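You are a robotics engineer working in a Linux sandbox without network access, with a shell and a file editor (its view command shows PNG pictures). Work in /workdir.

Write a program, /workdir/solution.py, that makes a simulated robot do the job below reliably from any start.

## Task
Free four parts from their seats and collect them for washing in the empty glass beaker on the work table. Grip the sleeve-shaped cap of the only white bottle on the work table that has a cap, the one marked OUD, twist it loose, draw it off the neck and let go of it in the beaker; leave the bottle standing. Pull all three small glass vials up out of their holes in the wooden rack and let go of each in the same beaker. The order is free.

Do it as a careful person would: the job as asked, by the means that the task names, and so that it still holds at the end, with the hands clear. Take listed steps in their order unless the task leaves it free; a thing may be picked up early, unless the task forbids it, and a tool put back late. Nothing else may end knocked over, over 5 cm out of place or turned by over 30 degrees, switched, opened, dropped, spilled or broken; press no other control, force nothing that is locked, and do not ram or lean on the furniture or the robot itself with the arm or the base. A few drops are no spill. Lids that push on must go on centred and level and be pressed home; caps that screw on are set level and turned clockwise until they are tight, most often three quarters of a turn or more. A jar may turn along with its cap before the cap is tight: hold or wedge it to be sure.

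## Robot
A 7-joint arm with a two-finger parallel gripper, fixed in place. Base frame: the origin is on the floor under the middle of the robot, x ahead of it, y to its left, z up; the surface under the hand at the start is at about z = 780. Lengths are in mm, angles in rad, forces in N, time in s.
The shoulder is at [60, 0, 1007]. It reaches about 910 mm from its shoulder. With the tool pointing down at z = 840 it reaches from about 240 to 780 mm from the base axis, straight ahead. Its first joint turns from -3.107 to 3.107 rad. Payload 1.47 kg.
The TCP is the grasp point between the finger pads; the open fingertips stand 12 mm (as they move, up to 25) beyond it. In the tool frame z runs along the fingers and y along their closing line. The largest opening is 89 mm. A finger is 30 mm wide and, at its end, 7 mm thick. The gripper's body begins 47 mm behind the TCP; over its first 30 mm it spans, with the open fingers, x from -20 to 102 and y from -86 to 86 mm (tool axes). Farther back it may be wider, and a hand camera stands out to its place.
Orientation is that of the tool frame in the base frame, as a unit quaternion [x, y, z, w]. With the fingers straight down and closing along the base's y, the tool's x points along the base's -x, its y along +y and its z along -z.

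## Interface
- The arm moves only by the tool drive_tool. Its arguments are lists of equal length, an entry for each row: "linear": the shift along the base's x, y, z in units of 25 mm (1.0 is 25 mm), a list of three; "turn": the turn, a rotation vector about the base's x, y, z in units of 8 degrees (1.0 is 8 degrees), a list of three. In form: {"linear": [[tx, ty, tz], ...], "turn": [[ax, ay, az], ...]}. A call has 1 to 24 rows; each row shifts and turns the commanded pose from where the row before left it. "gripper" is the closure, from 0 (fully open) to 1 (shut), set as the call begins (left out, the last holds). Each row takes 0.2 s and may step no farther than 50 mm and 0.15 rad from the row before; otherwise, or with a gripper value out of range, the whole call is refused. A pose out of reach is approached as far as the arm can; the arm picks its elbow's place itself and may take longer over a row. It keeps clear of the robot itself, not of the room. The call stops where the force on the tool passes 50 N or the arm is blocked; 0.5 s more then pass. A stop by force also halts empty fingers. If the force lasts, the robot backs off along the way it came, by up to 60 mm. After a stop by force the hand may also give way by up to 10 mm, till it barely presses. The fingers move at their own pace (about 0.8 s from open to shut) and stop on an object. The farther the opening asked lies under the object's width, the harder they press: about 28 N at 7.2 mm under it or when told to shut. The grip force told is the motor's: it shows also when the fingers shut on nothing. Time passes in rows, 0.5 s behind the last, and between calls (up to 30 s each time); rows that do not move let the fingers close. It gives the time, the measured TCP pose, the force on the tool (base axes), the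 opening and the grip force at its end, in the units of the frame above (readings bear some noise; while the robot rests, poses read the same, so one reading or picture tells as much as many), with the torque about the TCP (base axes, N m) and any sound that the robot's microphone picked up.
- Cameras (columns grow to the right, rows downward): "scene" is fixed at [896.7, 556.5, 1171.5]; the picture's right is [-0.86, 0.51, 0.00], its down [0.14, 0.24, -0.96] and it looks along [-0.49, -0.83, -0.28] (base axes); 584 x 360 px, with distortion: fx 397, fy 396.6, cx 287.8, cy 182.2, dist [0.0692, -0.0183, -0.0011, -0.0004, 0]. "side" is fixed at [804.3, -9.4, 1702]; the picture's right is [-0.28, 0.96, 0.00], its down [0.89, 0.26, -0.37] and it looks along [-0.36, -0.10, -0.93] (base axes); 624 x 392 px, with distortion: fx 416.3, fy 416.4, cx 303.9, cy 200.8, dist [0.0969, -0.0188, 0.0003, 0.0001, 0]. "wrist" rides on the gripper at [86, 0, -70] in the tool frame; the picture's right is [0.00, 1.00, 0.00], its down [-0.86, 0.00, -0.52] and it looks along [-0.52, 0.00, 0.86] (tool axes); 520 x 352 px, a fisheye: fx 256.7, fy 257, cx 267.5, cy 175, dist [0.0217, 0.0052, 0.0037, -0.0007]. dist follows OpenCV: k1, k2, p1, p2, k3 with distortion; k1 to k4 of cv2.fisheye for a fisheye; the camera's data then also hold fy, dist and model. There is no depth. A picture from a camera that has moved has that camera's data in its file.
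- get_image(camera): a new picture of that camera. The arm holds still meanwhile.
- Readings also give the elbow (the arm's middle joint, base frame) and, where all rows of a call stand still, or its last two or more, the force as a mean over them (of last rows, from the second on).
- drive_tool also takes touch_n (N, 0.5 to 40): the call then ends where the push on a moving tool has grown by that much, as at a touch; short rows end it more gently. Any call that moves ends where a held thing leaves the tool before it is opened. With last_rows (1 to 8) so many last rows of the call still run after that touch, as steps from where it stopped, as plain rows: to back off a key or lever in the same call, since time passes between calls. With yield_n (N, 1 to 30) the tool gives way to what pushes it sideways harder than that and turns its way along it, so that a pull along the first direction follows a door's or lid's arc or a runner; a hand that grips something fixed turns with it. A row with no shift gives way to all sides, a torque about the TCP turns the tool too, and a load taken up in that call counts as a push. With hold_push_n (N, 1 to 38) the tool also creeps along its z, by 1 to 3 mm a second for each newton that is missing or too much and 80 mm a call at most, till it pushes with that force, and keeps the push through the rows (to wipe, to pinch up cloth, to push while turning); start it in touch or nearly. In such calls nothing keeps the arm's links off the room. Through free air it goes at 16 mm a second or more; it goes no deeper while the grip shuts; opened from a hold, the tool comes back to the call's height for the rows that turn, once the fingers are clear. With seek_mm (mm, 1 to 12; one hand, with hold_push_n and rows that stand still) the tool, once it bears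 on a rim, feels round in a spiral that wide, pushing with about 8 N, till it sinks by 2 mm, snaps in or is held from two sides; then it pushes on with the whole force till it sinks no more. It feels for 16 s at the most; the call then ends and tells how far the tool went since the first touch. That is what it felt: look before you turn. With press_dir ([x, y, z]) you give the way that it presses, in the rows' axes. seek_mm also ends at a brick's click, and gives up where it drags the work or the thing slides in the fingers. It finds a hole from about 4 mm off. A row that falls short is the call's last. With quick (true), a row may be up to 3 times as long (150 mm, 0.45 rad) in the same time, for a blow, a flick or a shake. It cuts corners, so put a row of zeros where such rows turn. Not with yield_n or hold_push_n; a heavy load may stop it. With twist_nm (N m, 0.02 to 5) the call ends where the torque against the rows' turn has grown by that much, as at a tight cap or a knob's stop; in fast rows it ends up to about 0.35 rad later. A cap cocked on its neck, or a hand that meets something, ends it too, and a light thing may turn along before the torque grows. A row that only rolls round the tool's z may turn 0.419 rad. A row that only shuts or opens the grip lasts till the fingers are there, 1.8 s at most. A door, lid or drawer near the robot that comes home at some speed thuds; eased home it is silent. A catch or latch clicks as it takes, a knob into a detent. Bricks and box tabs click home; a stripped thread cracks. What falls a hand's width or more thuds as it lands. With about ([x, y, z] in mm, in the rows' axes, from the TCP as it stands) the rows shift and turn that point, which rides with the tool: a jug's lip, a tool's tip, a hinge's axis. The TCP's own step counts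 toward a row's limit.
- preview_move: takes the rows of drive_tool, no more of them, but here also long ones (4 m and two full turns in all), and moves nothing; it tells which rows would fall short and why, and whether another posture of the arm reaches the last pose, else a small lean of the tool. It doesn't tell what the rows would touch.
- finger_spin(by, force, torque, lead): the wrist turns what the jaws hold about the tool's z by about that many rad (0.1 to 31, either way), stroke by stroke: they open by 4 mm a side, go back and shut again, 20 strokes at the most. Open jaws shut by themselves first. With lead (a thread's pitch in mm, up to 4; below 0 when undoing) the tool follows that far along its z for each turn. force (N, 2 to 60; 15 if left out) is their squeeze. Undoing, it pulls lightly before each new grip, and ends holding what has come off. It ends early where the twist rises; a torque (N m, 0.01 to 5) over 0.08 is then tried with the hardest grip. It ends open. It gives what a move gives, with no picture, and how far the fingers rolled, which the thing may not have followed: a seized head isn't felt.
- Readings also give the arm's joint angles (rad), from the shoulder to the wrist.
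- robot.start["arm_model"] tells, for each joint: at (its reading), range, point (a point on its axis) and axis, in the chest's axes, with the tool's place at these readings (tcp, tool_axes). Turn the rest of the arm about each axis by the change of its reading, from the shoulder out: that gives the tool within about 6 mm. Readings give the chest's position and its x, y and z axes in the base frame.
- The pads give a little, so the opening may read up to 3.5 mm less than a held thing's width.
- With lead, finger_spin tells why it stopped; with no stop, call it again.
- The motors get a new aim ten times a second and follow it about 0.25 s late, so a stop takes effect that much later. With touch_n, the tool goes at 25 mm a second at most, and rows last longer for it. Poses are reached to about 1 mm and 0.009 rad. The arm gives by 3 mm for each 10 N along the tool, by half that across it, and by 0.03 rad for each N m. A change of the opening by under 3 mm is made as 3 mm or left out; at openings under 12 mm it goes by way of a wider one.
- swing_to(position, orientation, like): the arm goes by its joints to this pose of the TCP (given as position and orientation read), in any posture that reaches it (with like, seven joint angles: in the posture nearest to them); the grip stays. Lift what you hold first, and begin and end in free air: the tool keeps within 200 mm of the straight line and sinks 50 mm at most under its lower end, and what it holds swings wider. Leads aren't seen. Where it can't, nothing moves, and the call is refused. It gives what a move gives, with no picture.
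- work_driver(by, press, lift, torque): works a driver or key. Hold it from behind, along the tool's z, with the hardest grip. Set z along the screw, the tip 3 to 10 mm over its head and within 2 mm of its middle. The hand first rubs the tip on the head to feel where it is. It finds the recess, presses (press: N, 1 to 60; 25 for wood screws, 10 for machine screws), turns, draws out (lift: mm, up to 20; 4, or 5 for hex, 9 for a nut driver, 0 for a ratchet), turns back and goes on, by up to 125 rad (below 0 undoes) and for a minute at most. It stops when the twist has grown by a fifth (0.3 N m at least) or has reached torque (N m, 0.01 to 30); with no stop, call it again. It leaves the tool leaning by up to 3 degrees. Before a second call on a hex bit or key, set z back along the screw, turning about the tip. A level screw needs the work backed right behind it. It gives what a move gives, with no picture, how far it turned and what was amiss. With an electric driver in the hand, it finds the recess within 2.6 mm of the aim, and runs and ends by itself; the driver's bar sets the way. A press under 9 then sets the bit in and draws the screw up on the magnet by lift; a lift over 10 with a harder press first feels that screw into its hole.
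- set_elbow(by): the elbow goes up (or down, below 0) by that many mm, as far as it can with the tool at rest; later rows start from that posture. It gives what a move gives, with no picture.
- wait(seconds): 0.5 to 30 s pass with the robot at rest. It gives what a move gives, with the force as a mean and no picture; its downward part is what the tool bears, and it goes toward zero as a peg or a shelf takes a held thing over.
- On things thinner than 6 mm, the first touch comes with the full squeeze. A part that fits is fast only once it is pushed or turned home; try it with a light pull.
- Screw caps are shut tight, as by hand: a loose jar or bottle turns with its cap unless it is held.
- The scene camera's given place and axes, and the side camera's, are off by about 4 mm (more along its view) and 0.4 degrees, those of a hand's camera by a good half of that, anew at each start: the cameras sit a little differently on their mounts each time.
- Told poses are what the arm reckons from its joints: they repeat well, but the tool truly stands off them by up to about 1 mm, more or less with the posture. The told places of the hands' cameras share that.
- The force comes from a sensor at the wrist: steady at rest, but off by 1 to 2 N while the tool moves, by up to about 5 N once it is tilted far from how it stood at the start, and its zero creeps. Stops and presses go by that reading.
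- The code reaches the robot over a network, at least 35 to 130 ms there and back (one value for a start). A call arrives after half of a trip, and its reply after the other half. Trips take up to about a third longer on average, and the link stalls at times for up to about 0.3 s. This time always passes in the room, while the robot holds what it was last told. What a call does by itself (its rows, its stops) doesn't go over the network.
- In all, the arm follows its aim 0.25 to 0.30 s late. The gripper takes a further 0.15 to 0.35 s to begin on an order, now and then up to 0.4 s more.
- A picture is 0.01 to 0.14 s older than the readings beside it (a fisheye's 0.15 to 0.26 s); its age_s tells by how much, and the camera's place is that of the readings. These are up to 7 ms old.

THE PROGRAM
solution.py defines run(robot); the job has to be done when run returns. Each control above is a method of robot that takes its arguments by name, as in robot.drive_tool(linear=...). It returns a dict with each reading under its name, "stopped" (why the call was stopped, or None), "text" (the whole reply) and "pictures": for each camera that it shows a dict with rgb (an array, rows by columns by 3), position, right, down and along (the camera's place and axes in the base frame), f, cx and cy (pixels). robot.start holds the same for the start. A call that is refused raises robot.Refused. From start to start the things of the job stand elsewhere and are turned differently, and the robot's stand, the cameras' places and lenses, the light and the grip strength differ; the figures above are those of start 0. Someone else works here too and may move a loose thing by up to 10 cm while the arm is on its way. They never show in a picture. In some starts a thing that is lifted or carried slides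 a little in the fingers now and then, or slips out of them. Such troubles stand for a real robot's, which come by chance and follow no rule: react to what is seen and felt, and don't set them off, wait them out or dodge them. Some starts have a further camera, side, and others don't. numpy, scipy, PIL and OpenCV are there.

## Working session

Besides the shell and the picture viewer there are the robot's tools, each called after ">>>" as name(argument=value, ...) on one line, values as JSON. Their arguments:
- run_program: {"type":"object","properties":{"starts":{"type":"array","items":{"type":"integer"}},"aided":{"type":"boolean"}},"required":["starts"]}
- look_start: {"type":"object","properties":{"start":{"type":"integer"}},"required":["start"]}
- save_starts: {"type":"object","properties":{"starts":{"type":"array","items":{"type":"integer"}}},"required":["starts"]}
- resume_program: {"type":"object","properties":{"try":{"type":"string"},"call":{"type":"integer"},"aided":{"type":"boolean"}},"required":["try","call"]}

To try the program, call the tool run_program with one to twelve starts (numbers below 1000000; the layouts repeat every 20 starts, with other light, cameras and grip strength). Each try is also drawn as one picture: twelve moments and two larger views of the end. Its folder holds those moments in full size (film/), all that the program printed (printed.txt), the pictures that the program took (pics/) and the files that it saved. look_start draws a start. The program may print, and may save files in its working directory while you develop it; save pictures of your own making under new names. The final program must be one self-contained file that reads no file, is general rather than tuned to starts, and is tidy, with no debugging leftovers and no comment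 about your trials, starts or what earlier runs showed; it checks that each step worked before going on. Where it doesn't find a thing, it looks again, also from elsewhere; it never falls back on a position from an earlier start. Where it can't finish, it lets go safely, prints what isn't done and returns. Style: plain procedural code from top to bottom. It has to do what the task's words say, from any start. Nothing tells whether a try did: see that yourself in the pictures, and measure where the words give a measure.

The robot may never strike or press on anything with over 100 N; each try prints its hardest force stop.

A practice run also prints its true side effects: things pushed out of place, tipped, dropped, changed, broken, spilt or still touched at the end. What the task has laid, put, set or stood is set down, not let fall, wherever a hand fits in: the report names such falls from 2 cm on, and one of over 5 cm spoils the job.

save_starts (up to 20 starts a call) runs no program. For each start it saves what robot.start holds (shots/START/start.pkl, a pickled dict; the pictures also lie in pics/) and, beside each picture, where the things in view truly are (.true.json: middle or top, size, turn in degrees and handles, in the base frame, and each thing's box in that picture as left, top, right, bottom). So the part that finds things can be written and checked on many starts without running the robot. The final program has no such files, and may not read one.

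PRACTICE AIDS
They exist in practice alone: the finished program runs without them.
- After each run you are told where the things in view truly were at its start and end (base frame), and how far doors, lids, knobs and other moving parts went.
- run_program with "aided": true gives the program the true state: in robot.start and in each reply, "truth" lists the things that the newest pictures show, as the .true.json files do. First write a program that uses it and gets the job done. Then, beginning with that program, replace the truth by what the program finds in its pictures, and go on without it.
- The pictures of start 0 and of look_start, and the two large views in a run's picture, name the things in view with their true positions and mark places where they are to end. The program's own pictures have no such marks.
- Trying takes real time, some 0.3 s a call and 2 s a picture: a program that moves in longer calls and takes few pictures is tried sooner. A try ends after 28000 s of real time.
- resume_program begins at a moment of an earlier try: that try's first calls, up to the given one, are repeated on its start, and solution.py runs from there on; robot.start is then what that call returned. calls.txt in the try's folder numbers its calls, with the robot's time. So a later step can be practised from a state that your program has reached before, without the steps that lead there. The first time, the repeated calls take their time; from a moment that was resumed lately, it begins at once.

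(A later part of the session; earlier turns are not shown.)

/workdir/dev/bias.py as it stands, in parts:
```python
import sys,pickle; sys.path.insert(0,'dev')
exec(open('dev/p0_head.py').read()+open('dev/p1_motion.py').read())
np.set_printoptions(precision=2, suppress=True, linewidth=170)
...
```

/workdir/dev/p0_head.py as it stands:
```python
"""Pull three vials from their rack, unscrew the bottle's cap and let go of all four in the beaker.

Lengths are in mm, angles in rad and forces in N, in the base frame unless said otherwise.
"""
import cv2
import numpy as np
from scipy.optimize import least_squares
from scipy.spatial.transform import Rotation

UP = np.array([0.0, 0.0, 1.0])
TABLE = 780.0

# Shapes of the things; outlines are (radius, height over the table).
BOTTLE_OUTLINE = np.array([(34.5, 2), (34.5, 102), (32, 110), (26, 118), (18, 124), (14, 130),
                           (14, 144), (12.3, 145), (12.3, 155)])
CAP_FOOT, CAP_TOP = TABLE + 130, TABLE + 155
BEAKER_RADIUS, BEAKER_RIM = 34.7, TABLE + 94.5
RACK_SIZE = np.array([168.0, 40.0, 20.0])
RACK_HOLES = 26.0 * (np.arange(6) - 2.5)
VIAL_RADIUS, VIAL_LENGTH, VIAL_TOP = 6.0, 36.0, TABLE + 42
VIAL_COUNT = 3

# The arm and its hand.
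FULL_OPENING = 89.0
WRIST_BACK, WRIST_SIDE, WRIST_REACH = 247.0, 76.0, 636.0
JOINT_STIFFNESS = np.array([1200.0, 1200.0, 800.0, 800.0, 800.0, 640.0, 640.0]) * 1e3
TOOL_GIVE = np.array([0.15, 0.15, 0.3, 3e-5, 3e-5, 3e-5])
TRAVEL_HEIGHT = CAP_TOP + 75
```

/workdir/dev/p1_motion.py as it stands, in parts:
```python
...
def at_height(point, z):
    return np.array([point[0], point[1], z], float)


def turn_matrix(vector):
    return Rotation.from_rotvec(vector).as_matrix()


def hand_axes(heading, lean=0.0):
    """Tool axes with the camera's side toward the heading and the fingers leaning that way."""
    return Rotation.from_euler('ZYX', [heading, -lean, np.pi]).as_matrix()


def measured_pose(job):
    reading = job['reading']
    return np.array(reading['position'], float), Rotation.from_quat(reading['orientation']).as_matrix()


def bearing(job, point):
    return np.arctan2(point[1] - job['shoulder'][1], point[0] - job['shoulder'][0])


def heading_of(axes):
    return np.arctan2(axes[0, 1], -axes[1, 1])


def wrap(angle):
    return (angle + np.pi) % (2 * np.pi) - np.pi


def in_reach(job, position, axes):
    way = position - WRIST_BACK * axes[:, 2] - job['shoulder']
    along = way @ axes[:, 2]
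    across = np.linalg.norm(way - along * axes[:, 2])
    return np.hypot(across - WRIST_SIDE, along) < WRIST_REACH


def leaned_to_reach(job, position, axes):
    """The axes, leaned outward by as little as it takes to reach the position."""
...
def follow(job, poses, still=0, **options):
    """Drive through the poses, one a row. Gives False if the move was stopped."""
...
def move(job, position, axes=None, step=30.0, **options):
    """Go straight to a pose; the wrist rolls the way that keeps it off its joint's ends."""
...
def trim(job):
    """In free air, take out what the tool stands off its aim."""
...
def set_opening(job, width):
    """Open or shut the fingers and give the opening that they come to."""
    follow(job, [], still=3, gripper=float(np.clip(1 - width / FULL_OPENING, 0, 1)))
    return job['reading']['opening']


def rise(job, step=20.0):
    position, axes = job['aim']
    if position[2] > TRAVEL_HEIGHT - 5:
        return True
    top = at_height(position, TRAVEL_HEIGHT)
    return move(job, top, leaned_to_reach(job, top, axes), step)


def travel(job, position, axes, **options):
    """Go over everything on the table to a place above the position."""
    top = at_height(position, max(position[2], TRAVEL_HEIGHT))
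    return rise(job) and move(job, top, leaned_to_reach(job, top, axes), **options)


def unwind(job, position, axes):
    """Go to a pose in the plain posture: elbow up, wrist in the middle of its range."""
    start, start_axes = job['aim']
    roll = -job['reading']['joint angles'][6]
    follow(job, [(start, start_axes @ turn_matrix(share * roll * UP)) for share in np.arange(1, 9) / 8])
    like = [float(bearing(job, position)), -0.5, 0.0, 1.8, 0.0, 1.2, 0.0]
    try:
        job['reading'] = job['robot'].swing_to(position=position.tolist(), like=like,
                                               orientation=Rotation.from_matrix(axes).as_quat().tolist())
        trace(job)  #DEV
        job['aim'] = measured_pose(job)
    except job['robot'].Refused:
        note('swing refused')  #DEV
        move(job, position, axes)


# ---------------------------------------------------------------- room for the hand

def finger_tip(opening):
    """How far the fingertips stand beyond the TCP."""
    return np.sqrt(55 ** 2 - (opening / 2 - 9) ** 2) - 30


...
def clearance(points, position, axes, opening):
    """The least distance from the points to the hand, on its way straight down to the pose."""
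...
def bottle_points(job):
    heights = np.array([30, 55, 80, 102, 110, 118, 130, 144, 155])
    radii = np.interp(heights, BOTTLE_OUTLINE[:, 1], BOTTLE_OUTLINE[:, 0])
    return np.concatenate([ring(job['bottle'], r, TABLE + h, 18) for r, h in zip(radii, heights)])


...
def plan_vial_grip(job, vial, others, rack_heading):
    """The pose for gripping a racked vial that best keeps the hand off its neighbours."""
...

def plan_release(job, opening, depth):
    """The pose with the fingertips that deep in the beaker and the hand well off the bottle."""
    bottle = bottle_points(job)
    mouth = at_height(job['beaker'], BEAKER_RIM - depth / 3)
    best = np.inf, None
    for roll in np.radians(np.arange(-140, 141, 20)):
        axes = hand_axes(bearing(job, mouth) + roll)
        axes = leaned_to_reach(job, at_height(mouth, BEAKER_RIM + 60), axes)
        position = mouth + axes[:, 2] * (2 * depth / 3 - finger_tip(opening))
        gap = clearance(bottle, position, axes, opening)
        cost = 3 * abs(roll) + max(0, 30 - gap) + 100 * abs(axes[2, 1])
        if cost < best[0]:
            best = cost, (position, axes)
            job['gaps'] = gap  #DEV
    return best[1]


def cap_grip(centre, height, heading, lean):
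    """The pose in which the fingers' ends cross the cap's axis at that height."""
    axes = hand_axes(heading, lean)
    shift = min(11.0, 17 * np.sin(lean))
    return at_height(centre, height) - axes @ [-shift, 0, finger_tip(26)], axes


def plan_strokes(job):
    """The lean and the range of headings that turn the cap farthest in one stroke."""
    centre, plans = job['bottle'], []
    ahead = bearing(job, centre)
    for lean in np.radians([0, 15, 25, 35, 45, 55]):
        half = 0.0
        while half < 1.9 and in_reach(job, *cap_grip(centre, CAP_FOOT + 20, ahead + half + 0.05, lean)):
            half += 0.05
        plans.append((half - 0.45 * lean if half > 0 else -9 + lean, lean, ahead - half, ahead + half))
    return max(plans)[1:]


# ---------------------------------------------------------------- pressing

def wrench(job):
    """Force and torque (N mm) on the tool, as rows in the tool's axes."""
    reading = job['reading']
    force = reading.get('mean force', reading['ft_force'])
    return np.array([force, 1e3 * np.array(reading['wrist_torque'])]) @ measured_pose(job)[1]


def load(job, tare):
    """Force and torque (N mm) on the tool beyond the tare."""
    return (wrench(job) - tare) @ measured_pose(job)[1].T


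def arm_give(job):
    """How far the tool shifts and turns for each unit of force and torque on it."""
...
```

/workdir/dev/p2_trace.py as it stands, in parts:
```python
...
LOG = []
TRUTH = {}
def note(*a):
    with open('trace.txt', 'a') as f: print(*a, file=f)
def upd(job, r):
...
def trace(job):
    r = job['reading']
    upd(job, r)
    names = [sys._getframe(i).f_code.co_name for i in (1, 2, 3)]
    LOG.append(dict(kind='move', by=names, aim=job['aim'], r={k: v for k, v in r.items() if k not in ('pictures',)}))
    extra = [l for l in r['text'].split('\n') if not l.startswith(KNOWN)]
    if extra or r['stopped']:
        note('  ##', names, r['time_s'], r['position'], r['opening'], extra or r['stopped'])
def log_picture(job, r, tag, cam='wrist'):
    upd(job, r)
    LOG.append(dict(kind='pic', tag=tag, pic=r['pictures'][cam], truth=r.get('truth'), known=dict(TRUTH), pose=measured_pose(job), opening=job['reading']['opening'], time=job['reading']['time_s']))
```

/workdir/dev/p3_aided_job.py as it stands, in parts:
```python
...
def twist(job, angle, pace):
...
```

```bash
cd /workdir && python3 - <<'E'
s=open('dev/p1_motion.py').read()
old=s[s.index('def cap_grip'):s.index('# ---------------------------------------------------------------- pressing')]
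new='''def cap_grip(centre, height, heading, lean):
    """The pose for gripping the cap with the fingers' lowest corners at that height."""
    axes = hand_axes(heading, lean)
    corner = 15 - min(11.0, 20 * np.sin(lean))
    return at_height(centre, height + corner * np.sin(lean)) - axes @ [corner - 15, 0, finger_tip(25)], axes


def plan_strokes(job):
    """The lean and the range of headings that turn the cap farthest in one stroke."""
    centre, plans = job['bottle'], []
    ahead = bearing(job, centre)
    for lean in np.radians([0, 15, 25, 35, 45, 55, 65]):
        half = 0.0
        while half < 1.8 and in_reach(job, *cap_grip(centre, CAP_TOP + 8, ahead + half + 0.05, lean)):
            half += 0.05
        plans.append((half - 0.6 * lean ** 2 if half > 0 else -9 + lean, lean, ahead - half, ahead + half))
    return max(plans)[1:]


'''
s=s.replace(old,new)
s+='''

def footing(job, tare):
    """How the gripped bottle bears on the table: push, its moment off the middle, and twist."""
    force, torque = load(job, tare)
    moment = torque + np.cross(measured_pose(job)[0] - at_height(job['bottle'], TABLE), force)
    return force[2], np.array([-moment[1], moment[0], 0.0]), -moment[2]


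def press_and_turn(job, tare, pushes, angles):
    """Press the bottle flat on the table by its cap while turning the cap; one push and angle a row."""
    push, off_middle, _ = footing(job, tare)
    (aim, aim_axes), (position, axes) = job['aim'], measured_pose(job)
    give = arm_give(job)
    lever = at_height(position - at_height(job['bottle'], 0), 0)
    righting = 0.7 * off_middle / (CAP_LEDGE - TABLE) if push > 8 else np.zeros(3)
    poses = []
    for row, (wanted, angle) in enumerate(zip(pushes, angles)):
        turn = turn_matrix(angle * UP)
        force = (wanted - push) * UP + righting * min(1, (row + 1) / 2)
        bend = give @ np.r_[force, np.cross(UP, wanted * turn @ lever - push * lever)]
        poses.append((aim + turn @ lever - lever + THREAD_RISE * angle * UP - bend[:3],
                      turn_matrix(-bend[3:]) @ aim_axes @ axes.T @ turn @ axes))
    done = follow(job, poses, still=3)
    position, axes = measured_pose(job)
    across = axes[:2, 1]
    job['bottle'] = job['bottle'] + across * ((position + axes[:, 2] * 20)[:2] - job['bottle']) @ across
    show(job, tare, 'pt')  #DEV
    return done
'''
s=s.replace("job['bottle'] + across * ((position + axes[:, 2] * 20)[:2] - job['bottle']) @ across","job['bottle'] + across * (((position + axes[:, 2] * 20)[:2] - job['bottle']) @ across)")
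s=s.replace("note('swing refused')","note('swing refused', sys.exc_info()[1])")
open('dev/p1_motion.py','w').write(s)
h=open('dev/p0_head.py').read()
h=h.replace("CAP_FOOT, CAP_TOP = TABLE + 130, TABLE + 155","CAP_FOOT, CAP_LEDGE, CAP_TOP = TABLE + 130, TABLE + 146, TABLE + 155\nTHREAD_RISE = 3.0 / (2 * np.pi)")
open('dev/p0_head.py','w').write(h)
t=open('dev/p2_trace.py').read()
t+='''def show(job, tare, tag):
    f = load(job, tare)[0]
    _, off, tw = footing(job, tare)
    b = TRUTH.get('perfume stock bottle', dict(yaw=0, tilt=0, c=np.zeros(3))); c = TRUTH.get('bottle cap', b)
    (print if VERBOSE else note)(tag, f.round(1), 'cop', (off[:2] / max(f[2], 5)).round(0), 'tw', round(tw), 'z', job['reading']['position'][2], 'o', job['reading']['opening'], 'h', round(np.degrees(heading_of(measured_pose(job)[1]))), 'cap', c['yaw'], c['c'][2], 'bot', b['yaw'], b['tilt'], (job['bottle'] - b['c'][:2]).round(1), (job['reading']['stopped'] or '')[:40])
VERBOSE = False
'''
open('dev/p2_trace.py','w').write(t)
E
cat > dev/x_break.py <<'E'
VERBOSE = True
def picture(job, tag, cam='wrist'):
    r = job['robot'].get_image(camera=cam)
    log_picture(job, r, tag, cam)
    for k, n in (('bottle', 'perfume stock bottle'), ('beaker', 'beaker')):
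        if n in TRUTH: job[k] = TRUTH[n]['c'][:2].copy()

def work(job):
    unwind(job, np.array([400., 0, 1150]), hand_axes(0, 0.8))
    picture(job, 'survey')
    if 'bottle' not in job:
        move(job, np.array([400., 260, 1150]), hand_axes(0.1, 0.8), 45); picture(job, 'survey')
    for k in range(2):
        lean, first, last = plan_strokes(job)
        position, axes = cap_grip(job['bottle'], CAP_LEDGE + 1, first, lean)
        travel(job, position, axes, gripper=1 - 50 / 89)
        move(job, position + 30 * UP, leaned_to_reach(job, position + 30 * UP, axes), 10)
        old = job['bottle']
        picture(job, 'cap_near')
        if np.linalg.norm(old - job['bottle']) < 2: break
    move(job, position, axes, 5, touch_n=3)
    trim(job)
    picture(job, 'cap_grip')
    follow(job, [], still=4); tare = wrench(job)
    print('lean', np.degrees([lean, first, last]).round(), job['bottle'], 'grip', set_opening(job, 0), job['reading']['finger_force'])
    press_and_turn(job, tare, np.linspace(4, 16, 4), np.zeros(4))
    press_and_turn(job, tare, [20, 24], [0, 0])
    press_and_turn(job, tare, np.r_[28, 32, 36, np.full(11, 40), 34, 28, 22, 22], np.r_[0, 0, 0, 0, np.linspace(0.03, 0.6, 10), 0.65, 0.7, 0.75, 0.8])
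    left = last - first - 0.8
    while left > 0.05:
        a = min(left, 0.8); left -= a
        press_and_turn(job, tare, np.full(8, 22), np.linspace(a / 8, a, 8))
    press_and_turn(job, tare, [15, 8, 3, 0], np.zeros(4))
    set_opening(job, 50)
    show(job, tare, 'open')
    job['aim'] = measured_pose(job)
    rise(job)

def run(robot):
    job = dict(robot=robot, reading=robot.start)
    job['shoulder'] = np.array(robot.start['chest position']) + robot.start['arm_model']['point'][0]
    job['aim'] = measured_pose(job)
    upd(job, robot.start)
    LOG.append(dict(kind='start', start=robot.start))
    try:
        work(job)
    finally:
        pickle.dump(LOG, open('log.pkl', 'wb'))
E
cat dev/p0_head.py dev/p1_motion.py dev/p2_trace.py dev/x_break.py > solution.py; python3 -c "import solution" && grep -n "across \*" solution.py
```

```text
324:    job['bottle'] = job['bottle'] + across * (((position + axes[:, 2] * 20)[:2] - job['bottle']) @ across)
```

>>> run_program(starts=[5,14,2,3,12,10], aided=true)

```text
start 5: the program ran to its end; ended at 37 s after 19 calls; force stops 0; side effects: none; picture: runs/018_start5/film.png
truly, at the start (base frame, mm): perfume stock bottle middle [716.0, 281.0, 853.0], turned 72.0 degrees; beaker top [514.0, -123.0, 784.0], turned 84.0 degrees; glass vial middle [625.0, 200.0, 804.0], turned 90.0 degrees; glass vial middle [703.0, 200.0, 804.0], turned 90.0 degrees; glass vial middle [677.0, 200.0, 804.0], turned 90.0 degrees; lab beaker middle [514.0, -125.0, 827.0], turned 84.0 degrees
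truly, at the end (base frame, mm): perfume stock bottle middle [716.0, 282.0, 853.0], turned 73.0 degrees; beaker top [514.0, -123.0, 784.0], turned 84.0 degrees; glass vial middle [625.0, 200.0, 804.0], turned 90.0 degrees; glass vial middle [703.0, 200.0, 804.0], turned 90.0 degrees; glass vial middle [677.0, 200.0, 804.0], turned 90.0 degrees; bottle cap middle [716.0, 282.0, 923.0], turned -161.0 degrees; vial rack middle [690.0, 200.0, 790.0], turned 0.0 degrees; cleaning cloth middle [954.0, 215.0, 784.0], its own corners [[901.0, 291.0, 785.0], [873.0, 174.0, 783.0], [1006.0, 140.0, 784.0], [1033.0, 254.0, 786.0]], 98% lying open; vial stopper middle [945.0, -14.0, 785.0], turned -127.0 degrees; vial stopper middle [950.0, -12.0, 788.0], turned -173.0 degrees; vial stopper middle [944.0, -21.0, 794.0], turned -130.0 degrees; vial stopper middle [963.0, -12.0, 788.0], turned -118.0 degrees; vial stopper middle [975.0, -2.0, 797.0], turned 11.0 degrees; cotton bud middle [1057.0, 146.0, 782.0], turned -132.0 degrees; vial stopper middle [978.0, 11.0, 785.0], turned -65.0 degrees; vial stopper middle [955.0, -4.0, 794.0], turned -103.0 degrees
lean [ 25. -46.  92.] [716. 281.] grip 24.9 27.8
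pt [ 0.1  2.3 15.1] cop [ -9. -33.] tw 46 z 956.2 o 24.9 h -46 cap 72.0 922.0 bot 72.0 0 [-0.1 -0.1] 
pt [ 1.4  0.7 24. ] cop [-10.  -6.] tw -14 z 956.3 o 24.9 h -46 cap 72.0 922.0 bot 72.0 0 [-0.1 -0.1] 
pt [-0.9 -1.  18.6] cop [-5.  6.] tw 46 z 953.9 o 24.0 h 0 cap 107.0 923.0 bot 72.0 0 [-0.1  0.1] 
pt [-2.6 -0.4 23.8] cop [12. -4.] tw 96 z 954.2 o 24.0 h 46 cap 153.0 923.0 bot 73.0 0 [ 0.2 -0.2] 
pt [ 1.8  1.  21.8] cop [ -7. -15.] tw 111 z 954.3 o 24.0 h 92 cap -162.0 923.0 bot 73.0 0 [ 0.2 -0.2] 
pt [-0.3 -1.   1.6] cop [43.  9.] tw 50 z 954.9 o 24.0 h 92 cap -161.0 924.0 bot 73.0 0 [-0.2 -0.2] 
open [-0.8 -0.1  0.1] cop [60. 10.] tw 63 z 953.7 o 50.1 h 92 cap -161.0 923.0 bot 73.0 0 [-0.2 -1.2]

start 14: the program ran to its end; ended at 36 s after 19 calls; force stops 0; side effects: none; picture: runs/018_start14/film.png
truly, at the start (base frame, mm): perfume stock bottle middle [801.0, -96.0, 853.0], turned 29.0 degrees; beaker top [521.0, -209.0, 784.0], turned 39.0 degrees; glass vial middle [625.0, 150.0, 804.0], turned 90.0 degrees; glass vial middle [703.0, 150.0, 804.0], turned 90.0 degrees; glass vial middle [677.0, 150.0, 804.0], turned 90.0 degrees
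truly, at the end (base frame, mm): perfume stock bottle middle [801.0, -96.0, 853.0], turned 29.0 degrees; beaker top [521.0, -209.0, 784.0], turned 39.0 degrees; glass vial middle [625.0, 150.0, 804.0], turned 90.0 degrees; glass vial middle [703.0, 150.0, 804.0], turned 90.0 degrees; glass vial middle [677.0, 150.0, 804.0], turned 90.0 degrees; bottle cap middle [801.0, -96.0, 923.0], turned 141.0 degrees; taped carton middle [961.0, -230.0, 894.0], turned -90.0 degrees; vial stopper middle [944.0, -70.0, 794.0], turned -130.0 degrees; vial stopper middle [944.0, -66.0, 789.0], turned -145.0 degrees; vial stopper middle [945.0, -75.0, 788.0], turned -4.0 degrees; vial stopper middle [945.0, -64.0, 785.0], turned -127.0 degrees; vial stopper middle [957.0, -106.0, 788.0], turned -111.0 degrees; vial stopper middle [965.0, -89.0, 798.0], turned -152.0 degrees; vial stopper middle [956.0, -81.0, 787.0], turned -124.0 degrees; vial stopper middle [968.0, -112.0, 789.0], turned -92.0 degrees; vial stopper middle [953.0, -100.0, 785.0], turned -36.0 degrees
lean [ 35. -68.  53.] [801. -96.] grip 24.3 28.2
pt [ 1.3  0.1 14.8] cop [-18.   4.] tw 27 z 956.5 o 24.3 h -67 cap 29.0 922.0 bot 29.0 0 [-0.3 -0.1] 
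pt [ 1.1  0.2 23.8] cop [-7.  3.] tw 26 z 956.4 o 24.3 h -67 cap 29.0 922.0 bot 29.0 0 [-0.1 -0.1] 
pt [-1.8 -0.2 18.6] cop [13.  3.] tw 6 z 954.2 o 24.8 h -22 cap 67.0 923.0 bot 29.0 0 [-0.3 -0.4] 
pt [-0.3  0.2 23.9] cop [-2.  0.] tw -8 z 954.3 o 24.8 h 24 cap 112.0 923.0 bot 29.0 0 [-0.1 -0.8] 
pt [ 3.   0.7 22.3] cop [-18.  -7.] tw 18 z 954.8 o 24.8 h 52 cap 141.0 923.0 bot 29.0 0 [-0.1 -0.8] 
pt [0.5 0.1 2.4] cop [-1. -1.] tw -52 z 954.8 o 24.8 h 52 cap 141.0 923.0 bot 29.0 0 [ 0.4 -1.2] 
open [ 0.  -0.1  0.2] cop [-6. 15.] tw -20 z 952.2 o 49.6 h 52 cap 141.0 923.0 bot 29.0 0 [ 0.4 -1.2]

start 2: the program ran to its end; ended at 33 s after 18 calls; force stops 0; side effects: none; picture: runs/018_start2/film.png
truly, at the start (base frame, mm): perfume stock bottle middle [856.0, -49.0, 853.0], turned 179.0 degrees; beaker top [532.0, -112.0, 784.0], turned 138.0 degrees; glass vial middle [625.0, 150.0, 804.0], turned 90.0 degrees; glass vial middle [703.0, 150.0, 804.0], turned 90.0 degrees; glass vial middle [677.0, 150.0, 804.0], turned 90.0 degrees; lab beaker middle [533.0, -113.0, 827.0], turned 138.0 degrees
truly, at the end (base frame, mm): perfume stock bottle middle [855.0, -49.0, 853.0], turned -179.0 degrees; beaker top [532.0, -112.0, 784.0], turned 138.0 degrees; glass vial middle [625.0, 150.0, 804.0], turned 90.0 degrees; glass vial middle [703.0, 150.0, 804.0], turned 90.0 degrees; glass vial middle [677.0, 150.0, 804.0], turned 90.0 degrees; bottle cap middle [855.0, -49.0, 923.0], turned -90.0 degrees; vial stopper middle [944.0, -71.0, 794.0], turned -130.0 degrees; vial stopper middle [944.0, -66.0, 789.0], turned -145.0 degrees; vial stopper middle [945.0, -64.0, 785.0], turned -127.0 degrees; vial stopper middle [965.0, -89.0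, 798.0], turned -152.0 degrees; vial stopper middle [955.0, -54.0, 794.0], turned -103.0 degrees; vial stopper middle [950.0, -62.0, 788.0], turned -173.0 degrees; taped carton middle [961.0, -230.0, 894.0], turned -90.0 degrees; cotton bud middle [975.0, -79.0, 802.0], turned -138.0 degrees; vial stopper middle [963.0, -62.0, 788.0], turned -118.0 degrees; vial stopper middle [952.0, -70.0, 791.0], turned -58.0 degrees
lean [ 45. -52.  45.] [856. -49.] grip 24.4 27.6
pt [ 1.6 -0.1 15.1] cop [-12.  -1.] tw 32 z 956.1 o 24.4 h -52 cap 179.0 922.0 bot 179.0 0 [-0.1 -0.1] 
pt [-1.   0.2 23.8] cop [ 7. -3.] tw -16 z 956.1 o 24.4 h -52 cap 179.0 922.0 bot 179.0 0 [-0. -0.] 
pt [ 0.7 -0.9 18.9] cop [5. 9.] tw -49 z 954.4 o 24.0 h -7 cap -141.0 923.0 bot 179.0 0 [-0.  -0.3] 
pt [ 0.6  2.2 27. ] cop [  7. -11.] tw 23 z 955.0 o 24.0 h 39 cap -96.0 923.0 bot 180.0 0 [-0.1 -0.2] 
pt [ 2.5  0.9 22.3] cop [ -7. -10.] tw 58 z 954.9 o 24.0 h 45 cap -90.0 923.0 bot -180.0 0 [0.7 0. ] 
pt [-0.  -0.7  2.6] cop [64. 28.] tw -5 z 955.1 o 24.0 h 45 cap -90.0 923.0 bot -179.0 0 [0.8 0.9] 
open [-1.  -1.   0.9] cop [64. 50.] tw 30 z 954.2 o 49.9 h 45 cap -90.0 923.0 bot -179.0 0 [ 0.8 -0.1]

start 3: the program ran to its end; ended at 42 s after 22 calls; force stops 0; side effects: none; picture: runs/018_start3/film.png
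truly, at the start (base frame, mm): perfume stock bottle middle [471.0, 83.0, 853.0], turned 120.0 degrees; beaker top [615.0, -275.0, 784.0], turned 15.0 degrees; glass vial middle [525.0, 250.0, 804.0], turned 90.0 degrees; glass vial middle [603.0, 250.0, 804.0], turned 90.0 degrees; glass vial middle [577.0, 250.0, 804.0], turned 90.0 degrees; bottle cap middle [471.0, 83.0, 922.0], turned 120.0 degrees; vial rack middle [590.0, 250.0, 790.0], turned 0.0 degrees
truly, at the end (base frame, mm): perfume stock bottle middle [471.0, 84.0, 853.0], turned 121.0 degrees; beaker top [615.0, -275.0, 784.0], turned 15.0 degrees; glass vial middle [525.0, 250.0, 804.0], turned 90.0 degrees; glass vial middle [603.0, 250.0, 804.0], turned 90.0 degrees; glass vial middle [577.0, 250.0, 804.0], turned 90.0 degrees; bottle cap middle [471.0, 84.0, 924.0], turned -37.0 degrees; vial rack middle [590.0, 250.0, 790.0], turned 0.0 degrees; vial stopper middle [844.0, 29.0, 794.0], turned -130.0 degrees; vial stopper middle [845.0, 36.0, 785.0], turned -127.0 degrees; lab beaker middle [613.0, -276.0, 827.0], turned 15.0 degrees; vial stopper middle [844.0, 34.0, 789.0], turned -145.0 degrees; vial stopper middle [850.0, 38.0, 788.0], turned -173.0 degrees; vial stopper middle [845.0, 25.0, 788.0], turned -4.0 degrees; vial stopper middle [857.0, -6.0, 788.0], turned -111.0 degrees; vial stopper middle [863.0, 38.0, 788.0], turned -118.0 degrees
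lean [  0. -92. 115.] [471.  83.] grip 24.8 28.0
pt [-0.9 -0.3 15. ] cop [ 7. -3.] tw 10 z 951.9 o 24.8 h -91 cap 120.0 922.0 bot 120.0 0 [-0.1  0. ] 
pt [ 1.1 -0.2 22.8] cop [-3.  0.] tw 10 z 951.7 o 24.8 h -91 cap 120.0 922.0 bot 120.0 0 [-0.3  0. ] 
pt [-0.   0.3 22.2] cop [-5. -2.] tw 50 z 951.0 o 24.8 h -46 cap 162.0 923.0 bot 120.0 0 [-0.2  0.1] 
pt [-0.2  0.5 21.9] cop [-2. -7.] tw 60 z 951.4 o 24.8 h 0 cap -151.0 923.0 bot 120.0 0 [-0.2  0.3] 
pt [-0.1  0.4 21.6] cop [ 5. -5.] tw 59 z 951.8 o 24.8 h 46 cap -105.0 923.0 bot 121.0 0 [-0.2  0.3] 
pt [ 0.8  0.  23.2] cop [-6. -1.] tw 50 z 952.0 o 24.8 h 92 cap -60.0 924.0 bot 121.0 0 [-0.5  0.3] 
pt [-0.2  0.3 22.2] cop [-0. -5.] tw 60 z 952.2 o 24.8 h 114 cap -37.0 924.0 bot 121.0 0 [-0.6  0.3] 
pt [-0.3 -0.7  0.8] cop [21.  4.] tw 9 z 952.5 o 24.8 h 115 cap -37.0 924.0 bot 121.0 0 [-0.1  0.5] 
open [-0.3  0.   0.4] cop [24. -5.] tw 0 z 952.0 o 49.7 h 115 cap -37.0 924.0 bot 121.0 0 [-0.1 -0.5]

start 12: the program ran to its end; ended at 40 s after 21 calls; force stops 0; side effects: none; picture: runs/018_start12/film.png
truly, at the start (base frame, mm): perfume stock bottle middle [387.0, 103.0, 853.0], turned 79.0 degrees; beaker top [596.0, -18.0, 784.0], turned 27.0 degrees; glass vial middle [475.0, 200.0, 804.0], turned 90.0 degrees; glass vial middle [553.0, 200.0, 804.0], turned 90.0 degrees; glass vial middle [527.0, 200.0, 804.0], turned 90.0 degrees; bottle cap middle [387.0, 103.0, 922.0], turned 79.0 degrees
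truly, at the end (base frame, mm): perfume stock bottle middle [387.0, 103.0, 853.0], turned 80.0 degrees; beaker top [596.0, -18.0, 784.0], turned 27.0 degrees; glass vial middle [475.0, 200.0, 804.0], turned 90.0 degrees; glass vial middle [553.0, 200.0, 804.0], turned 90.0 degrees; glass vial middle [527.0, 200.0, 804.0], turned 90.0 degrees; bottle cap middle [387.0, 103.0, 924.0], turned -75.0 degrees; vial rack middle [540.0, 200.0, 790.0], turned 0.0 degrees; lab beaker middle [594.0, -19.0, 827.0], turned 27.0 degrees
lean [  0. -86. 121.] [387. 103.] grip 24.0 28.2
pt [ 1.6  0.5 15.7] cop [-22.  -6.] tw 0 z 951.4 o 24.0 h -86 cap 79.0 922.0 bot 79.0 0 [0. 0.] 
pt [ 0.8  0.3 22.3] cop [-7. -1.] tw 0 z 951.3 o 24.0 h -86 cap 79.0 922.0 bot 79.0 0 [0.1 0. ] 
pt [-0.4 -1.8 22.9] cop [ 6. 13.] tw 40 z 951.7 o 24.0 h -40 cap 125.0 923.0 bot 79.0 0 [0.2 0.2] 
pt [-0.9  1.  22.7] cop [ 6. -8.] tw 50 z 952.0 o 24.0 h 6 cap 171.0 923.0 bot 79.0 0 [ 0.3 -0.1] 
pt [-0.2 -1.5 23.1] cop [ 0. 10.] tw 40 z 952.3 o 24.0 h 52 cap -143.0 923.0 bot 80.0 0 [-0.   0.1] 
pt [-0.8  0.2 23.5] cop [ 3. -2.] tw 51 z 952.9 o 24.0 h 98 cap -98.0 924.0 bot 80.0 0 [-0.1  0.1] 
pt [-0.2 -1.3 21.7] cop [1. 4.] tw 50 z 953.1 o 24.0 h 121 cap -75.0 924.0 bot 80.0 0 [-0.1  0.1] 
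pt [-0.6 -0.8  2.6] cop [14.  9.] tw 11 z 953.1 o 24.0 h 121 cap -75.0 924.0 bot 80.0 0 [-0.1  0.1] 
open [-0.3 -0.2  0.4] cop [23. 20.] tw 10 z 952.7 o 50.0 h 121 cap -75.0 924.0 bot 80.0 0 [-0.1  0.1]

start 10: the program ran to its end; ended at 39 s after 21 calls; force stops 0; side effects: none; picture: runs/018_start10/film.png
truly, at the start (base frame, mm): perfume stock bottle middle [744.0, -102.0, 853.0], turned 116.0 degrees; beaker top [629.0, -133.0, 784.0], turned 104.0 degrees; glass vial middle [575.0, 100.0, 804.0], turned 90.0 degrees; glass vial middle [653.0, 100.0, 804.0], turned 90.0 degrees; glass vial middle [627.0, 100.0, 804.0], turned 90.0 degrees; lab beaker middle [629.0, -135.0, 827.0], turned 104.0 degrees; bottle cap middle [744.0, -102.0, 922.0], turned 116.0 degrees; vial rack middle [640.0, 100.0, 790.0], turned 0.0 degrees
truly, at the end (base frame, mm): perfume stock bottle middle [744.0, -101.0, 853.0], turned 117.0 degrees; beaker top [629.0, -133.0, 784.0], turned 104.0 degrees; glass vial middle [575.0, 100.0, 804.0], turned 90.0 degrees; glass vial middle [653.0, 100.0, 804.0], turned 90.0 degrees; glass vial middle [627.0, 100.0, 804.0], turned 90.0 degrees; bottle cap middle [744.0, -101.0, 924.0], turned -92.0 degrees; lab beaker middle [629.0, -135.0, 827.0], turned 104.0 degrees; vial stopper middle [894.0, -121.0, 794.0], turned -130.0 degrees; vial stopper middle [895.0, -114.0, 785.0], turned -127.0 degrees; vial stopper middle [894.0, -116.0, 789.0], turned -145.0 degrees; vial stopper middle [895.0, -125.0, 788.0], turned -4.0 degrees; vial stopper middle [900.0, -112.0, 788.0], turned -173.0 degrees; vial stopper middle [915.0, -139.0, 798.0], turned -152.0 degrees; vial stopper middle [906.0, -156.0,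 788.0], turned -111.0 degrees; vial stopper middle [913.0, -112.0, 788.0], turned -118.0 degrees; vial stopper middle [905.0, -104.0, 794.0], turned -103.0 degrees
lean [ 25. -89.  72.] [ 744. -102.] grip 24.7 28.1
pt [ 1.2 -0.4 15.6] cop [-13.   9.] tw -36 z 955.2 o 24.7 h -89 cap 116.0 922.0 bot 116.0 0 [-0.1 -0. ] 
pt [ 2.8  0.4 23.7] cop [-20.  -2.] tw 58 z 955.2 o 24.7 h -89 cap 116.0 922.0 bot 116.0 0 [-0.2 -0. ] 
pt [-2.3 -0.9 19. ] cop [13.  7.] tw 34 z 954.0 o 24.0 h -43 cap 154.0 923.0 bot 117.0 0 [0.  0.2] 
pt [-0.2 -0.1 23.6] cop [-4. -2.] tw 70 z 954.4 o 24.0 h 3 cap -160.0 923.0 bot 117.0 0 [0. 0.] 
pt [ 0.4 -0.3 22.1] cop [-6. -6.] tw -1 z 954.6 o 24.0 h 49 cap -115.0 923.0 bot 117.0 0 [ 0.1 -0.1] 
pt [ 3.6  0.2 22.8] cop [-23. -13.] tw 41 z 954.9 o 24.0 h 72 cap -92.0 924.0 bot 117.0 0 [-0.2  0. ] 
pt [-0.9 -0.9  2.3] cop [29.  5.] tw 21 z 955.0 o 24.0 h 72 cap -92.0 924.0 bot 117.0 0 [-0.1 -0. ] 
open [-0.2 -0.1  0.7] cop [ 4. -2.] tw 10 z 954.8 o 49.9 h 72 cap -92.0 924.0 bot 117.0 0 [-0.1 -1. ]
```

```bash
cd /workdir && grep -H swing runs/018_*/trace.txt; python3 - <<'E'
import pickle,glob,numpy as np
for f in sorted(glob.glob('/workdir/runs/018_*/log.pkl')):
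    L=pickle.load(open(f,'rb'))
    M=[e for e in L if e['kind']=='move']
    print(f, L[0]['start']['joint angles'])
    for e in M[:2]+M[4:5]+M[-3:-2]: print('   ',e['by'][:2],e['r']['joint angles'],e['r']['elbow'])
E
```

```text
runs/018_start10/trace.txt:swing refused it found no way there; nothing moved
runs/018_start14/trace.txt:swing refused it found no way there; nothing moved
runs/018_start3/trace.txt:swing refused it found no way there; nothing moved
/workdir/runs/018_start10/log.pkl [-0.639, -0.316, 0.243, 2.009, 0.075, 1.44, 2.723]
    ['follow', 'unwind'] [-0.264, -0.304, -0.072, 2.007, -0.023, 1.438, 0.089] [23.0, 6.0, 1301.8]
    ['follow', 'move'] [-0.04, -1.079, 0.024, 2.655, 0.054, 0.764, -0.044] [-172.9, 10.9, 1191.8]
    ['follow', 'move'] [-0.265, 0.939, 0.635, 0.831, -0.932, 1.569, 1.756] [320.3, -37.9, 1145.9]
    ['follow', 'press_and_turn'] [-0.764, 1.18, 1.325, 0.855, -0.726, 1.494, -1.19] [294.0, -153.9, 1107.0]
/workdir/runs/018_start12/log.pkl [-1.482, -0.923, 0.55, 1.951, 0.473, 1.99, 2.22]
    ['follow', 'unwind'] [-0.752, -0.684, 0.286, 1.988, 0.185, 1.813, 0.435] [-37.0, 110.9, 1265.9]
    ['unwind', 'work'] [0.436, -1.119, -0.262, 2.625, -0.527, 0.871, 0.412] [-153.0, -113.9, 1180.9]
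    ['follow', 'move'] [0.099, -0.431, 0.188, 2.494, 0.086, 1.068, 1.726] [-16.0, 2.1, 1295.1]
    ['follow', 'press_and_turn'] [0.73, -0.457, -0.389, 2.489, -0.183, 1.082, -1.644] [9.0, -72.0, 1290.8]
/workdir/runs/018_start14/log.pkl [0.658, 0.059, 0.065, 1.414, -0.003, 1.669, -2.417]
    ['follow', 'unwind'] [0.679, 0.063, 0.042, 1.41, -0.002, 1.672, 0.002] [114.1, 46.0, 1295.9]
    ['follow', 'move'] [0.267, -1.093, -0.173, 2.639, -0.33, 0.808, 0.248] [-166.1, -71.0, 1188.0]
    ['follow', 'move'] [-0.014, 0.887, 0.098, 0.908, -0.696, 1.199, 1.428] [320.1, 2.0, 1152.0]
    ['follow', 'press_and_turn'] [-0.735, 1.108, 1.049, 0.918, -0.375, 1.129, -1.028] [294.2, -150.1, 1114.1]
/workdir/runs/018_start2/log.pkl [1.239, -0.648, -0.637, 2.002, -0.368, 1.677, -2.477]
    ['follow', 'unwind'] [0.616, -0.483, -0.257, 2.016, -0.117, 1.595, -0.274] [-7.0, -63.9, 1289.9]
    ['unwind', 'work'] [0.431, -1.122, -0.262, 2.63, -0.524, 0.862, 0.403] [-154.0, -113.0, 1179.9]
    ['follow', 'move'] [0.171, 0.949, -0.164, 0.904, -0.649, 0.937, 1.316] [326.0, 37.2, 1136.1]
    ['follow', 'press_and_turn'] [-0.665, 1.18, 1.072, 0.918, -0.351, 0.887, -0.92] [308.8, -137.0, 1094.9]
/workdir/runs/018_start3/log.pkl [0.929, 0.082, 0.003, 1.504, 0.0, 1.555, -2.211]
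    ['follow', 'unwind'] [0.948, 0.086, -0.019, 1.501, 0.002, 1.56, 0.002] [106.1, 61.8, 1294.1]
    ['follow', 'move'] [0.403, -1.122, -0.248, 2.632, -0.487, 0.853, 0.375] [-157.1, -107.0, 1180.1]
    ['follow', 'move'] [0.037, -0.154, 0.159, 2.251, 0.024, 1.044, 1.784] [66.2, 9.1, 1304.1]
    ['follow', 'press_and_turn'] [0.244, -0.15, -0.037, 2.248, -0.016, 1.044, -1.789] [68.1, -0.1, 1304.9]
/workdir/runs/018_start5/log.pkl [-0.618, -0.127, 0.033, 1.669, 0.003, 1.602, 2.557]
    ['follow', 'unwind'] [-0.456, -0.127, -0.113, 1.665, -0.014, 1.604, 0.016] [70.9, -11.9, 1303.9]
    ['unwind', 'work'] [0.435, -1.121, -0.262, 2.627, -0.524, 0.867, 0.41] [-153.9, -114.0, 1179.9]
    ['follow', 'move'] [0.471, 0.852, 0.143, 0.904, -0.555, 1.325, 1.47] [283.9, 122.0, 1160.9]
    ['follow', 'press_and_turn'] [-0.129, 0.993, 0.89, 0.929, -0.326, 1.269, -1.136] [327.2, 7.1, 1139.1]
```

```bash
cd /workdir && python3 - <<'E'
s=open('dev/p1_motion.py').read()
old=s[s.index('def unwind'):s.index('# ---------------------------------------------------------------- room')]
new='''def unwind(job):
    """Roll the wrist to the middle of its range."""
    position, axes = job['aim']
    roll = -job['reading']['joint angles'][6]
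    follow(job, [(position, axes @ turn_matrix(share * roll * UP)) for share in np.arange(1, 9) / 8])


'''
s=s.replace(old,new)
old=s[s.index('def plan_release'):s.index('def cap_grip')]
new='''def plan_release(job, opening, lean, depth):
    """The pose with the fingertips that deep in the beaker, the camera out over free table."""
    bottle = bottle_points(job)
    mouth = at_height(job['beaker'], BEAKER_RIM - depth / 2)
    free = np.arctan2(*(job['rack'][:2] - job['beaker'])[::-1])
    best = np.inf, None
    for heading in bearing(job, mouth) + np.radians(np.arange(-120, 121, 15)):
        wanted = hand_axes(heading, lean)
        axes = leaned_to_reach(job, at_height(mouth, BEAKER_RIM + 70), wanted)
        position = mouth + axes[:, 2] * (depth / 2 - finger_tip(opening))
        gap = clearance(bottle, position, axes, opening)
        cost = 3 * abs(wrap(heading - free)) + max(0, 30 - gap) + 100 * np.linalg.norm(axes[2] - wanted[2])
        if cost < best[0]:
            best = cost, (position, axes)
            job['gaps'] = gap  #DEV
    return best[1]


'''
s=s.replace(old,new)
open('dev/p1_motion.py','w').write(s)
E
cat > dev/p3_aided_see.py <<'E'


def picture(job, tag, cam='wrist'):
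    follow(job, [], still=1)
    r = job['robot'].get_image(camera=cam)
    log_picture(job, r, tag, cam)
    return r


def see_bottle(job, tag):
    picture(job, tag)
    job['bottle'] = TRUTH['perfume stock bottle']['c'][:2].copy()
    return True


def see_beaker(job, tag):
    picture(job, tag)
    job['beaker'] = TRUTH['beaker']['c'][:2].copy()
    return True


def see_rack(job, tag):
    picture(job, tag)
    t = TRUTH['vial rack']
    job['rack'] = np.r_[t['c'][:2], np.radians(t['yaw'])]
    job['racked'] = sorted([np.array(v['centre'][:2]) for v in TRUTH['vials'] if abs(v['centre'][2] - 804) < 2 and np.linalg.norm(v['centre'][:2] - t['c'][:2]) < 70], key=lambda v: v[0])
    return True


def survey(job):
    rise(job)
    for y in (0, -260, 260):
        move(job, np.array([400., y, 1150]), hand_axes(y / 2600, 0.8), 45)
        picture(job, 'survey')
    job['bottle'] = TRUTH['perfume stock bottle']['c'][:2].copy()
    job['beaker'] = TRUTH['beaker']['c'][:2].copy()
    if 'vial rack' not in TRUTH:
        move(job, np.array([560., 150, 1050]), hand_axes(0, 0.6), 45)
    see_rack(job, 'survey2')
    return True
E
cat > dev/p4_job.py <<'E'


# ---------------------------------------------------------------- the job

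def deliver(job, width, lean, depth):
    """Carry the held thing into the beaker and let go of it there."""
    for _ in range(4):
        position, axes = plan_release(job, width + 6, lean, depth)
        entry = position - axes[:, 2] * (depth + 40)
        if not (travel(job, entry, axes) and abs(job['reading']['opening'] - width) < 4):
            return False
        see_beaker(job, 'beaker_hover')
        position, axes = plan_release(job, width + 6, lean, depth)
        entry = position - axes[:, 2] * (depth + 40)
        if not (travel(job, entry, axes) and move(job, entry, axes, 15)):
            return False
        before = job['beaker']
        see_beaker(job, 'beaker_near')
        if np.linalg.norm(before - job['beaker']) < 5:
            break
    trim(job)
    if not move(job, position, axes, 5, touch_n=3):
        move(job, job['aim'][0] - 3 * axes[:, 2])
    see_beaker(job, 'beaker_in')
    note('release', job['reading']['position'], job['reading']['opening'], 'gap', round(job['gaps']))
    held = abs(job['reading']['opening'] - width) < 4
    set_opening(job, width + 6)
    move(job, entry, axes, 10)
    see_beaker(job, 'beaker_after')
    return held


def turn_cap(job, tare, angle, tight):
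    """One stroke. Gives how far the cap turned on its neck."""
    press_and_turn(job, tare, np.linspace(4, 16, 4), np.zeros(4))
    press_and_turn(job, tare, [20, 22], [0, 0])
    turned = 0.0
    if tight:
        press_and_turn(job, tare, np.r_[28, 33, 37, np.full(11, 41), 34, 28, 22, 22],
                       np.r_[np.zeros(4), np.linspace(0.03, 0.8, 14)])
        turned = 0.8
    while turned < angle - 0.05:
        part = min(angle - turned, 0.8)
        press_and_turn(job, tare, np.full(8, 22), np.linspace(part / 8, part, 8))
        turned += part
    press_and_turn(job, tare, [15, 8, 3, -1], np.zeros(4))
    return turned


def collect_cap(job):
    for d in (0.7, -0.7):
        lean = plan_strokes(job)[0]
        a = hand_axes(bearing(job, job['bottle']) + d, max(0.5, lean + 0.3))
        travel(job, at_height(job['bottle'], CAP_TOP) - a @ [0, 0, 110], a, gripper=0.0)
        see_bottle(job, 'bottle')
    for _ in range(4):
        lean, first, last = plan_strokes(job)
        position, axes = cap_grip(job['bottle'], CAP_LEDGE + 1, first, lean)
        travel(job, position, axes, gripper=0.0)
        move(job, position + 25 * UP, leaned_to_reach(job, position + 25 * UP, axes), 10)
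        before = job['bottle']
        see_bottle(job, 'cap_near')
        if np.linalg.norm(before - job['bottle']) < 3:
            break
    move(job, position, axes, 5, touch_n=3, gripper=1 - 60 / 89)
    turned = 0.0
    while turned < 6.9:
        trim(job)
        see_bottle(job, 'cap_grip')
        move(job, *cap_grip(job['bottle'], CAP_LEDGE + 1 + THREAD_RISE * turned, first, lean), step=3, still=4)
        tare = wrench(job)
        note('grip', np.degrees([lean, first, last]), set_opening(job, 0))
        angle = turn_cap(job, tare, min(last - first, 7.0 - turned), turned == 0)
        turned += angle
        set_opening(job, 60)
        goal = first if turned < 6.9 else (first + last) / 2
        headings = np.linspace(first + angle, goal, int(abs(first + angle - goal) / 0.12) + 2)
        job['aim'] = measured_pose(job)
        follow(job, [cap_grip(job['bottle'], CAP_LEDGE + 3, heading, lean) for heading in headings])
    lean = next(l for l in np.arange(0, 1.3, 0.03) if in_reach(job, *cap_grip(job['bottle'], CAP_LEDGE + 30, goal, l)))
    move(job, *cap_grip(job['bottle'], CAP_LEDGE + 4, goal, lean), step=5)
    trim(job)
    see_bottle(job, 'cap_grip')
    position, axes = cap_grip(job['bottle'], CAP_LEDGE + 4, goal, lean)
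    move(job, position, axes, 3, still=4)
    tare = wrench(job)
    width = set_opening(job, 0)
    move(job, position + 6 * UP, axes, 2, still=4)
    print('lift', round(np.degrees(lean)), load(job, tare)[0], job['reading']['opening'])
    if load(job, tare)[0][2] < -1.5:
        print('!! NOT FREE'); move(job, position, axes, 2); set_opening(job, 50); rise(job); return
    ok = move(job, position + 25 * UP, axes, 4)
    see_bottle(job, 'cap_off')
    lean = min(lean, 0.44)
    if not (ok and deliver(job, width, lean, 37 - 16 * lean)):
        lost(job)


def lost(job):
    p = job['aim'][0]
    o = job['reading']['opening']
    job['reading'] = job['robot'].wait(seconds=2); trace(job)
    for d in (0.0, 0.9, -0.9):
        a = hand_axes(bearing(job, p) + d, 0.45)
        travel(job, at_height(p, TRAVEL_HEIGHT) - 60 * at_height(a[:, 0], 0), a, gripper=0.0)
        picture(job, 'lost')
    print('!! LOST at', p, o, [(v['centre'], v['tilt']) for v in TRUTH['vials']], TRUTH['bottle cap']['c'], TRUTH['bottle cap']['tilt'])
    survey(job)
    picture(job, 'lost', 'scene')


def collect_vial(job):
    for _ in range(3):
        travel(job, at_height(job['rack'][:2] - [70, 0], TRAVEL_HEIGHT), hand_axes(0, 0.5), gripper=0.0)
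        see_rack(job, 'rack')
        if not job['racked']:
            print('no vials'); return
        vial = job['racked'][0]
        position, axes = plan_vial_grip(job, vial, job['racked'][1:], job['rack'][2])
        note('vial', vial, 'heading', round(np.degrees(heading_of(axes))), 'lean', round(np.degrees(np.arcsin(axes[2, 0]))), np.array(job['gaps']))
        travel(job, position, axes, gripper=1 - 24 / 89)
        move(job, position + 35 * UP, axes, 20); trim(job)
        before = job['rack']
        see_rack(job, 'vial_near')
        if np.linalg.norm(before - job['rack']) < 2:
            break
    move(job, position, axes, 5, touch_n=3)
    width = set_opening(job, 0)
    ok = move(job, position + 25 * UP, axes, 5)
    see_rack(job, 'vial_out')
    if not (ok and deliver(job, width, 0, 45)):
        lost(job)


def work(job):
    picture(job, 'first')
    unwind(job)
    survey(job)
    collect_cap(job)
    for _ in range(3):
        collect_vial(job)
    rise(job)
    a = hand_axes(bearing(job, job['beaker']), 0.5)
    travel(job, at_height(job['beaker'], TRAVEL_HEIGHT) - 45 * at_height(a[:, 0], 0), a, gripper=0.0)
    picture(job, 'end')
    print('END', [((np.array(v['centre']) - TRUTH['beaker']['c']).tolist(), v['tilt']) for v in TRUTH['vials']], TRUTH['bottle cap']['c'] - TRUTH['beaker']['c'], TRUTH['bottle cap']['tilt'])


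def run(robot):
    job = dict(robot=robot, reading=robot.start)
    job['shoulder'] = np.array(robot.start['chest position']) + robot.start['arm_model']['point'][0]
    job['aim'] = measured_pose(job)
    upd(job, robot.start)
    LOG.append(dict(kind='start', start=robot.start))
    try:
        work(job)
    finally:
        pickle.dump(LOG, open('log.pkl', 'wb'))
E
cat dev/p0_head.py dev/p1_motion.py dev/p2_trace.py dev/p3_aided_see.py dev/p4_job.py > solution.py; python3 -c "import solution" && grep -c swing_to solution.py
```

```text
0
```

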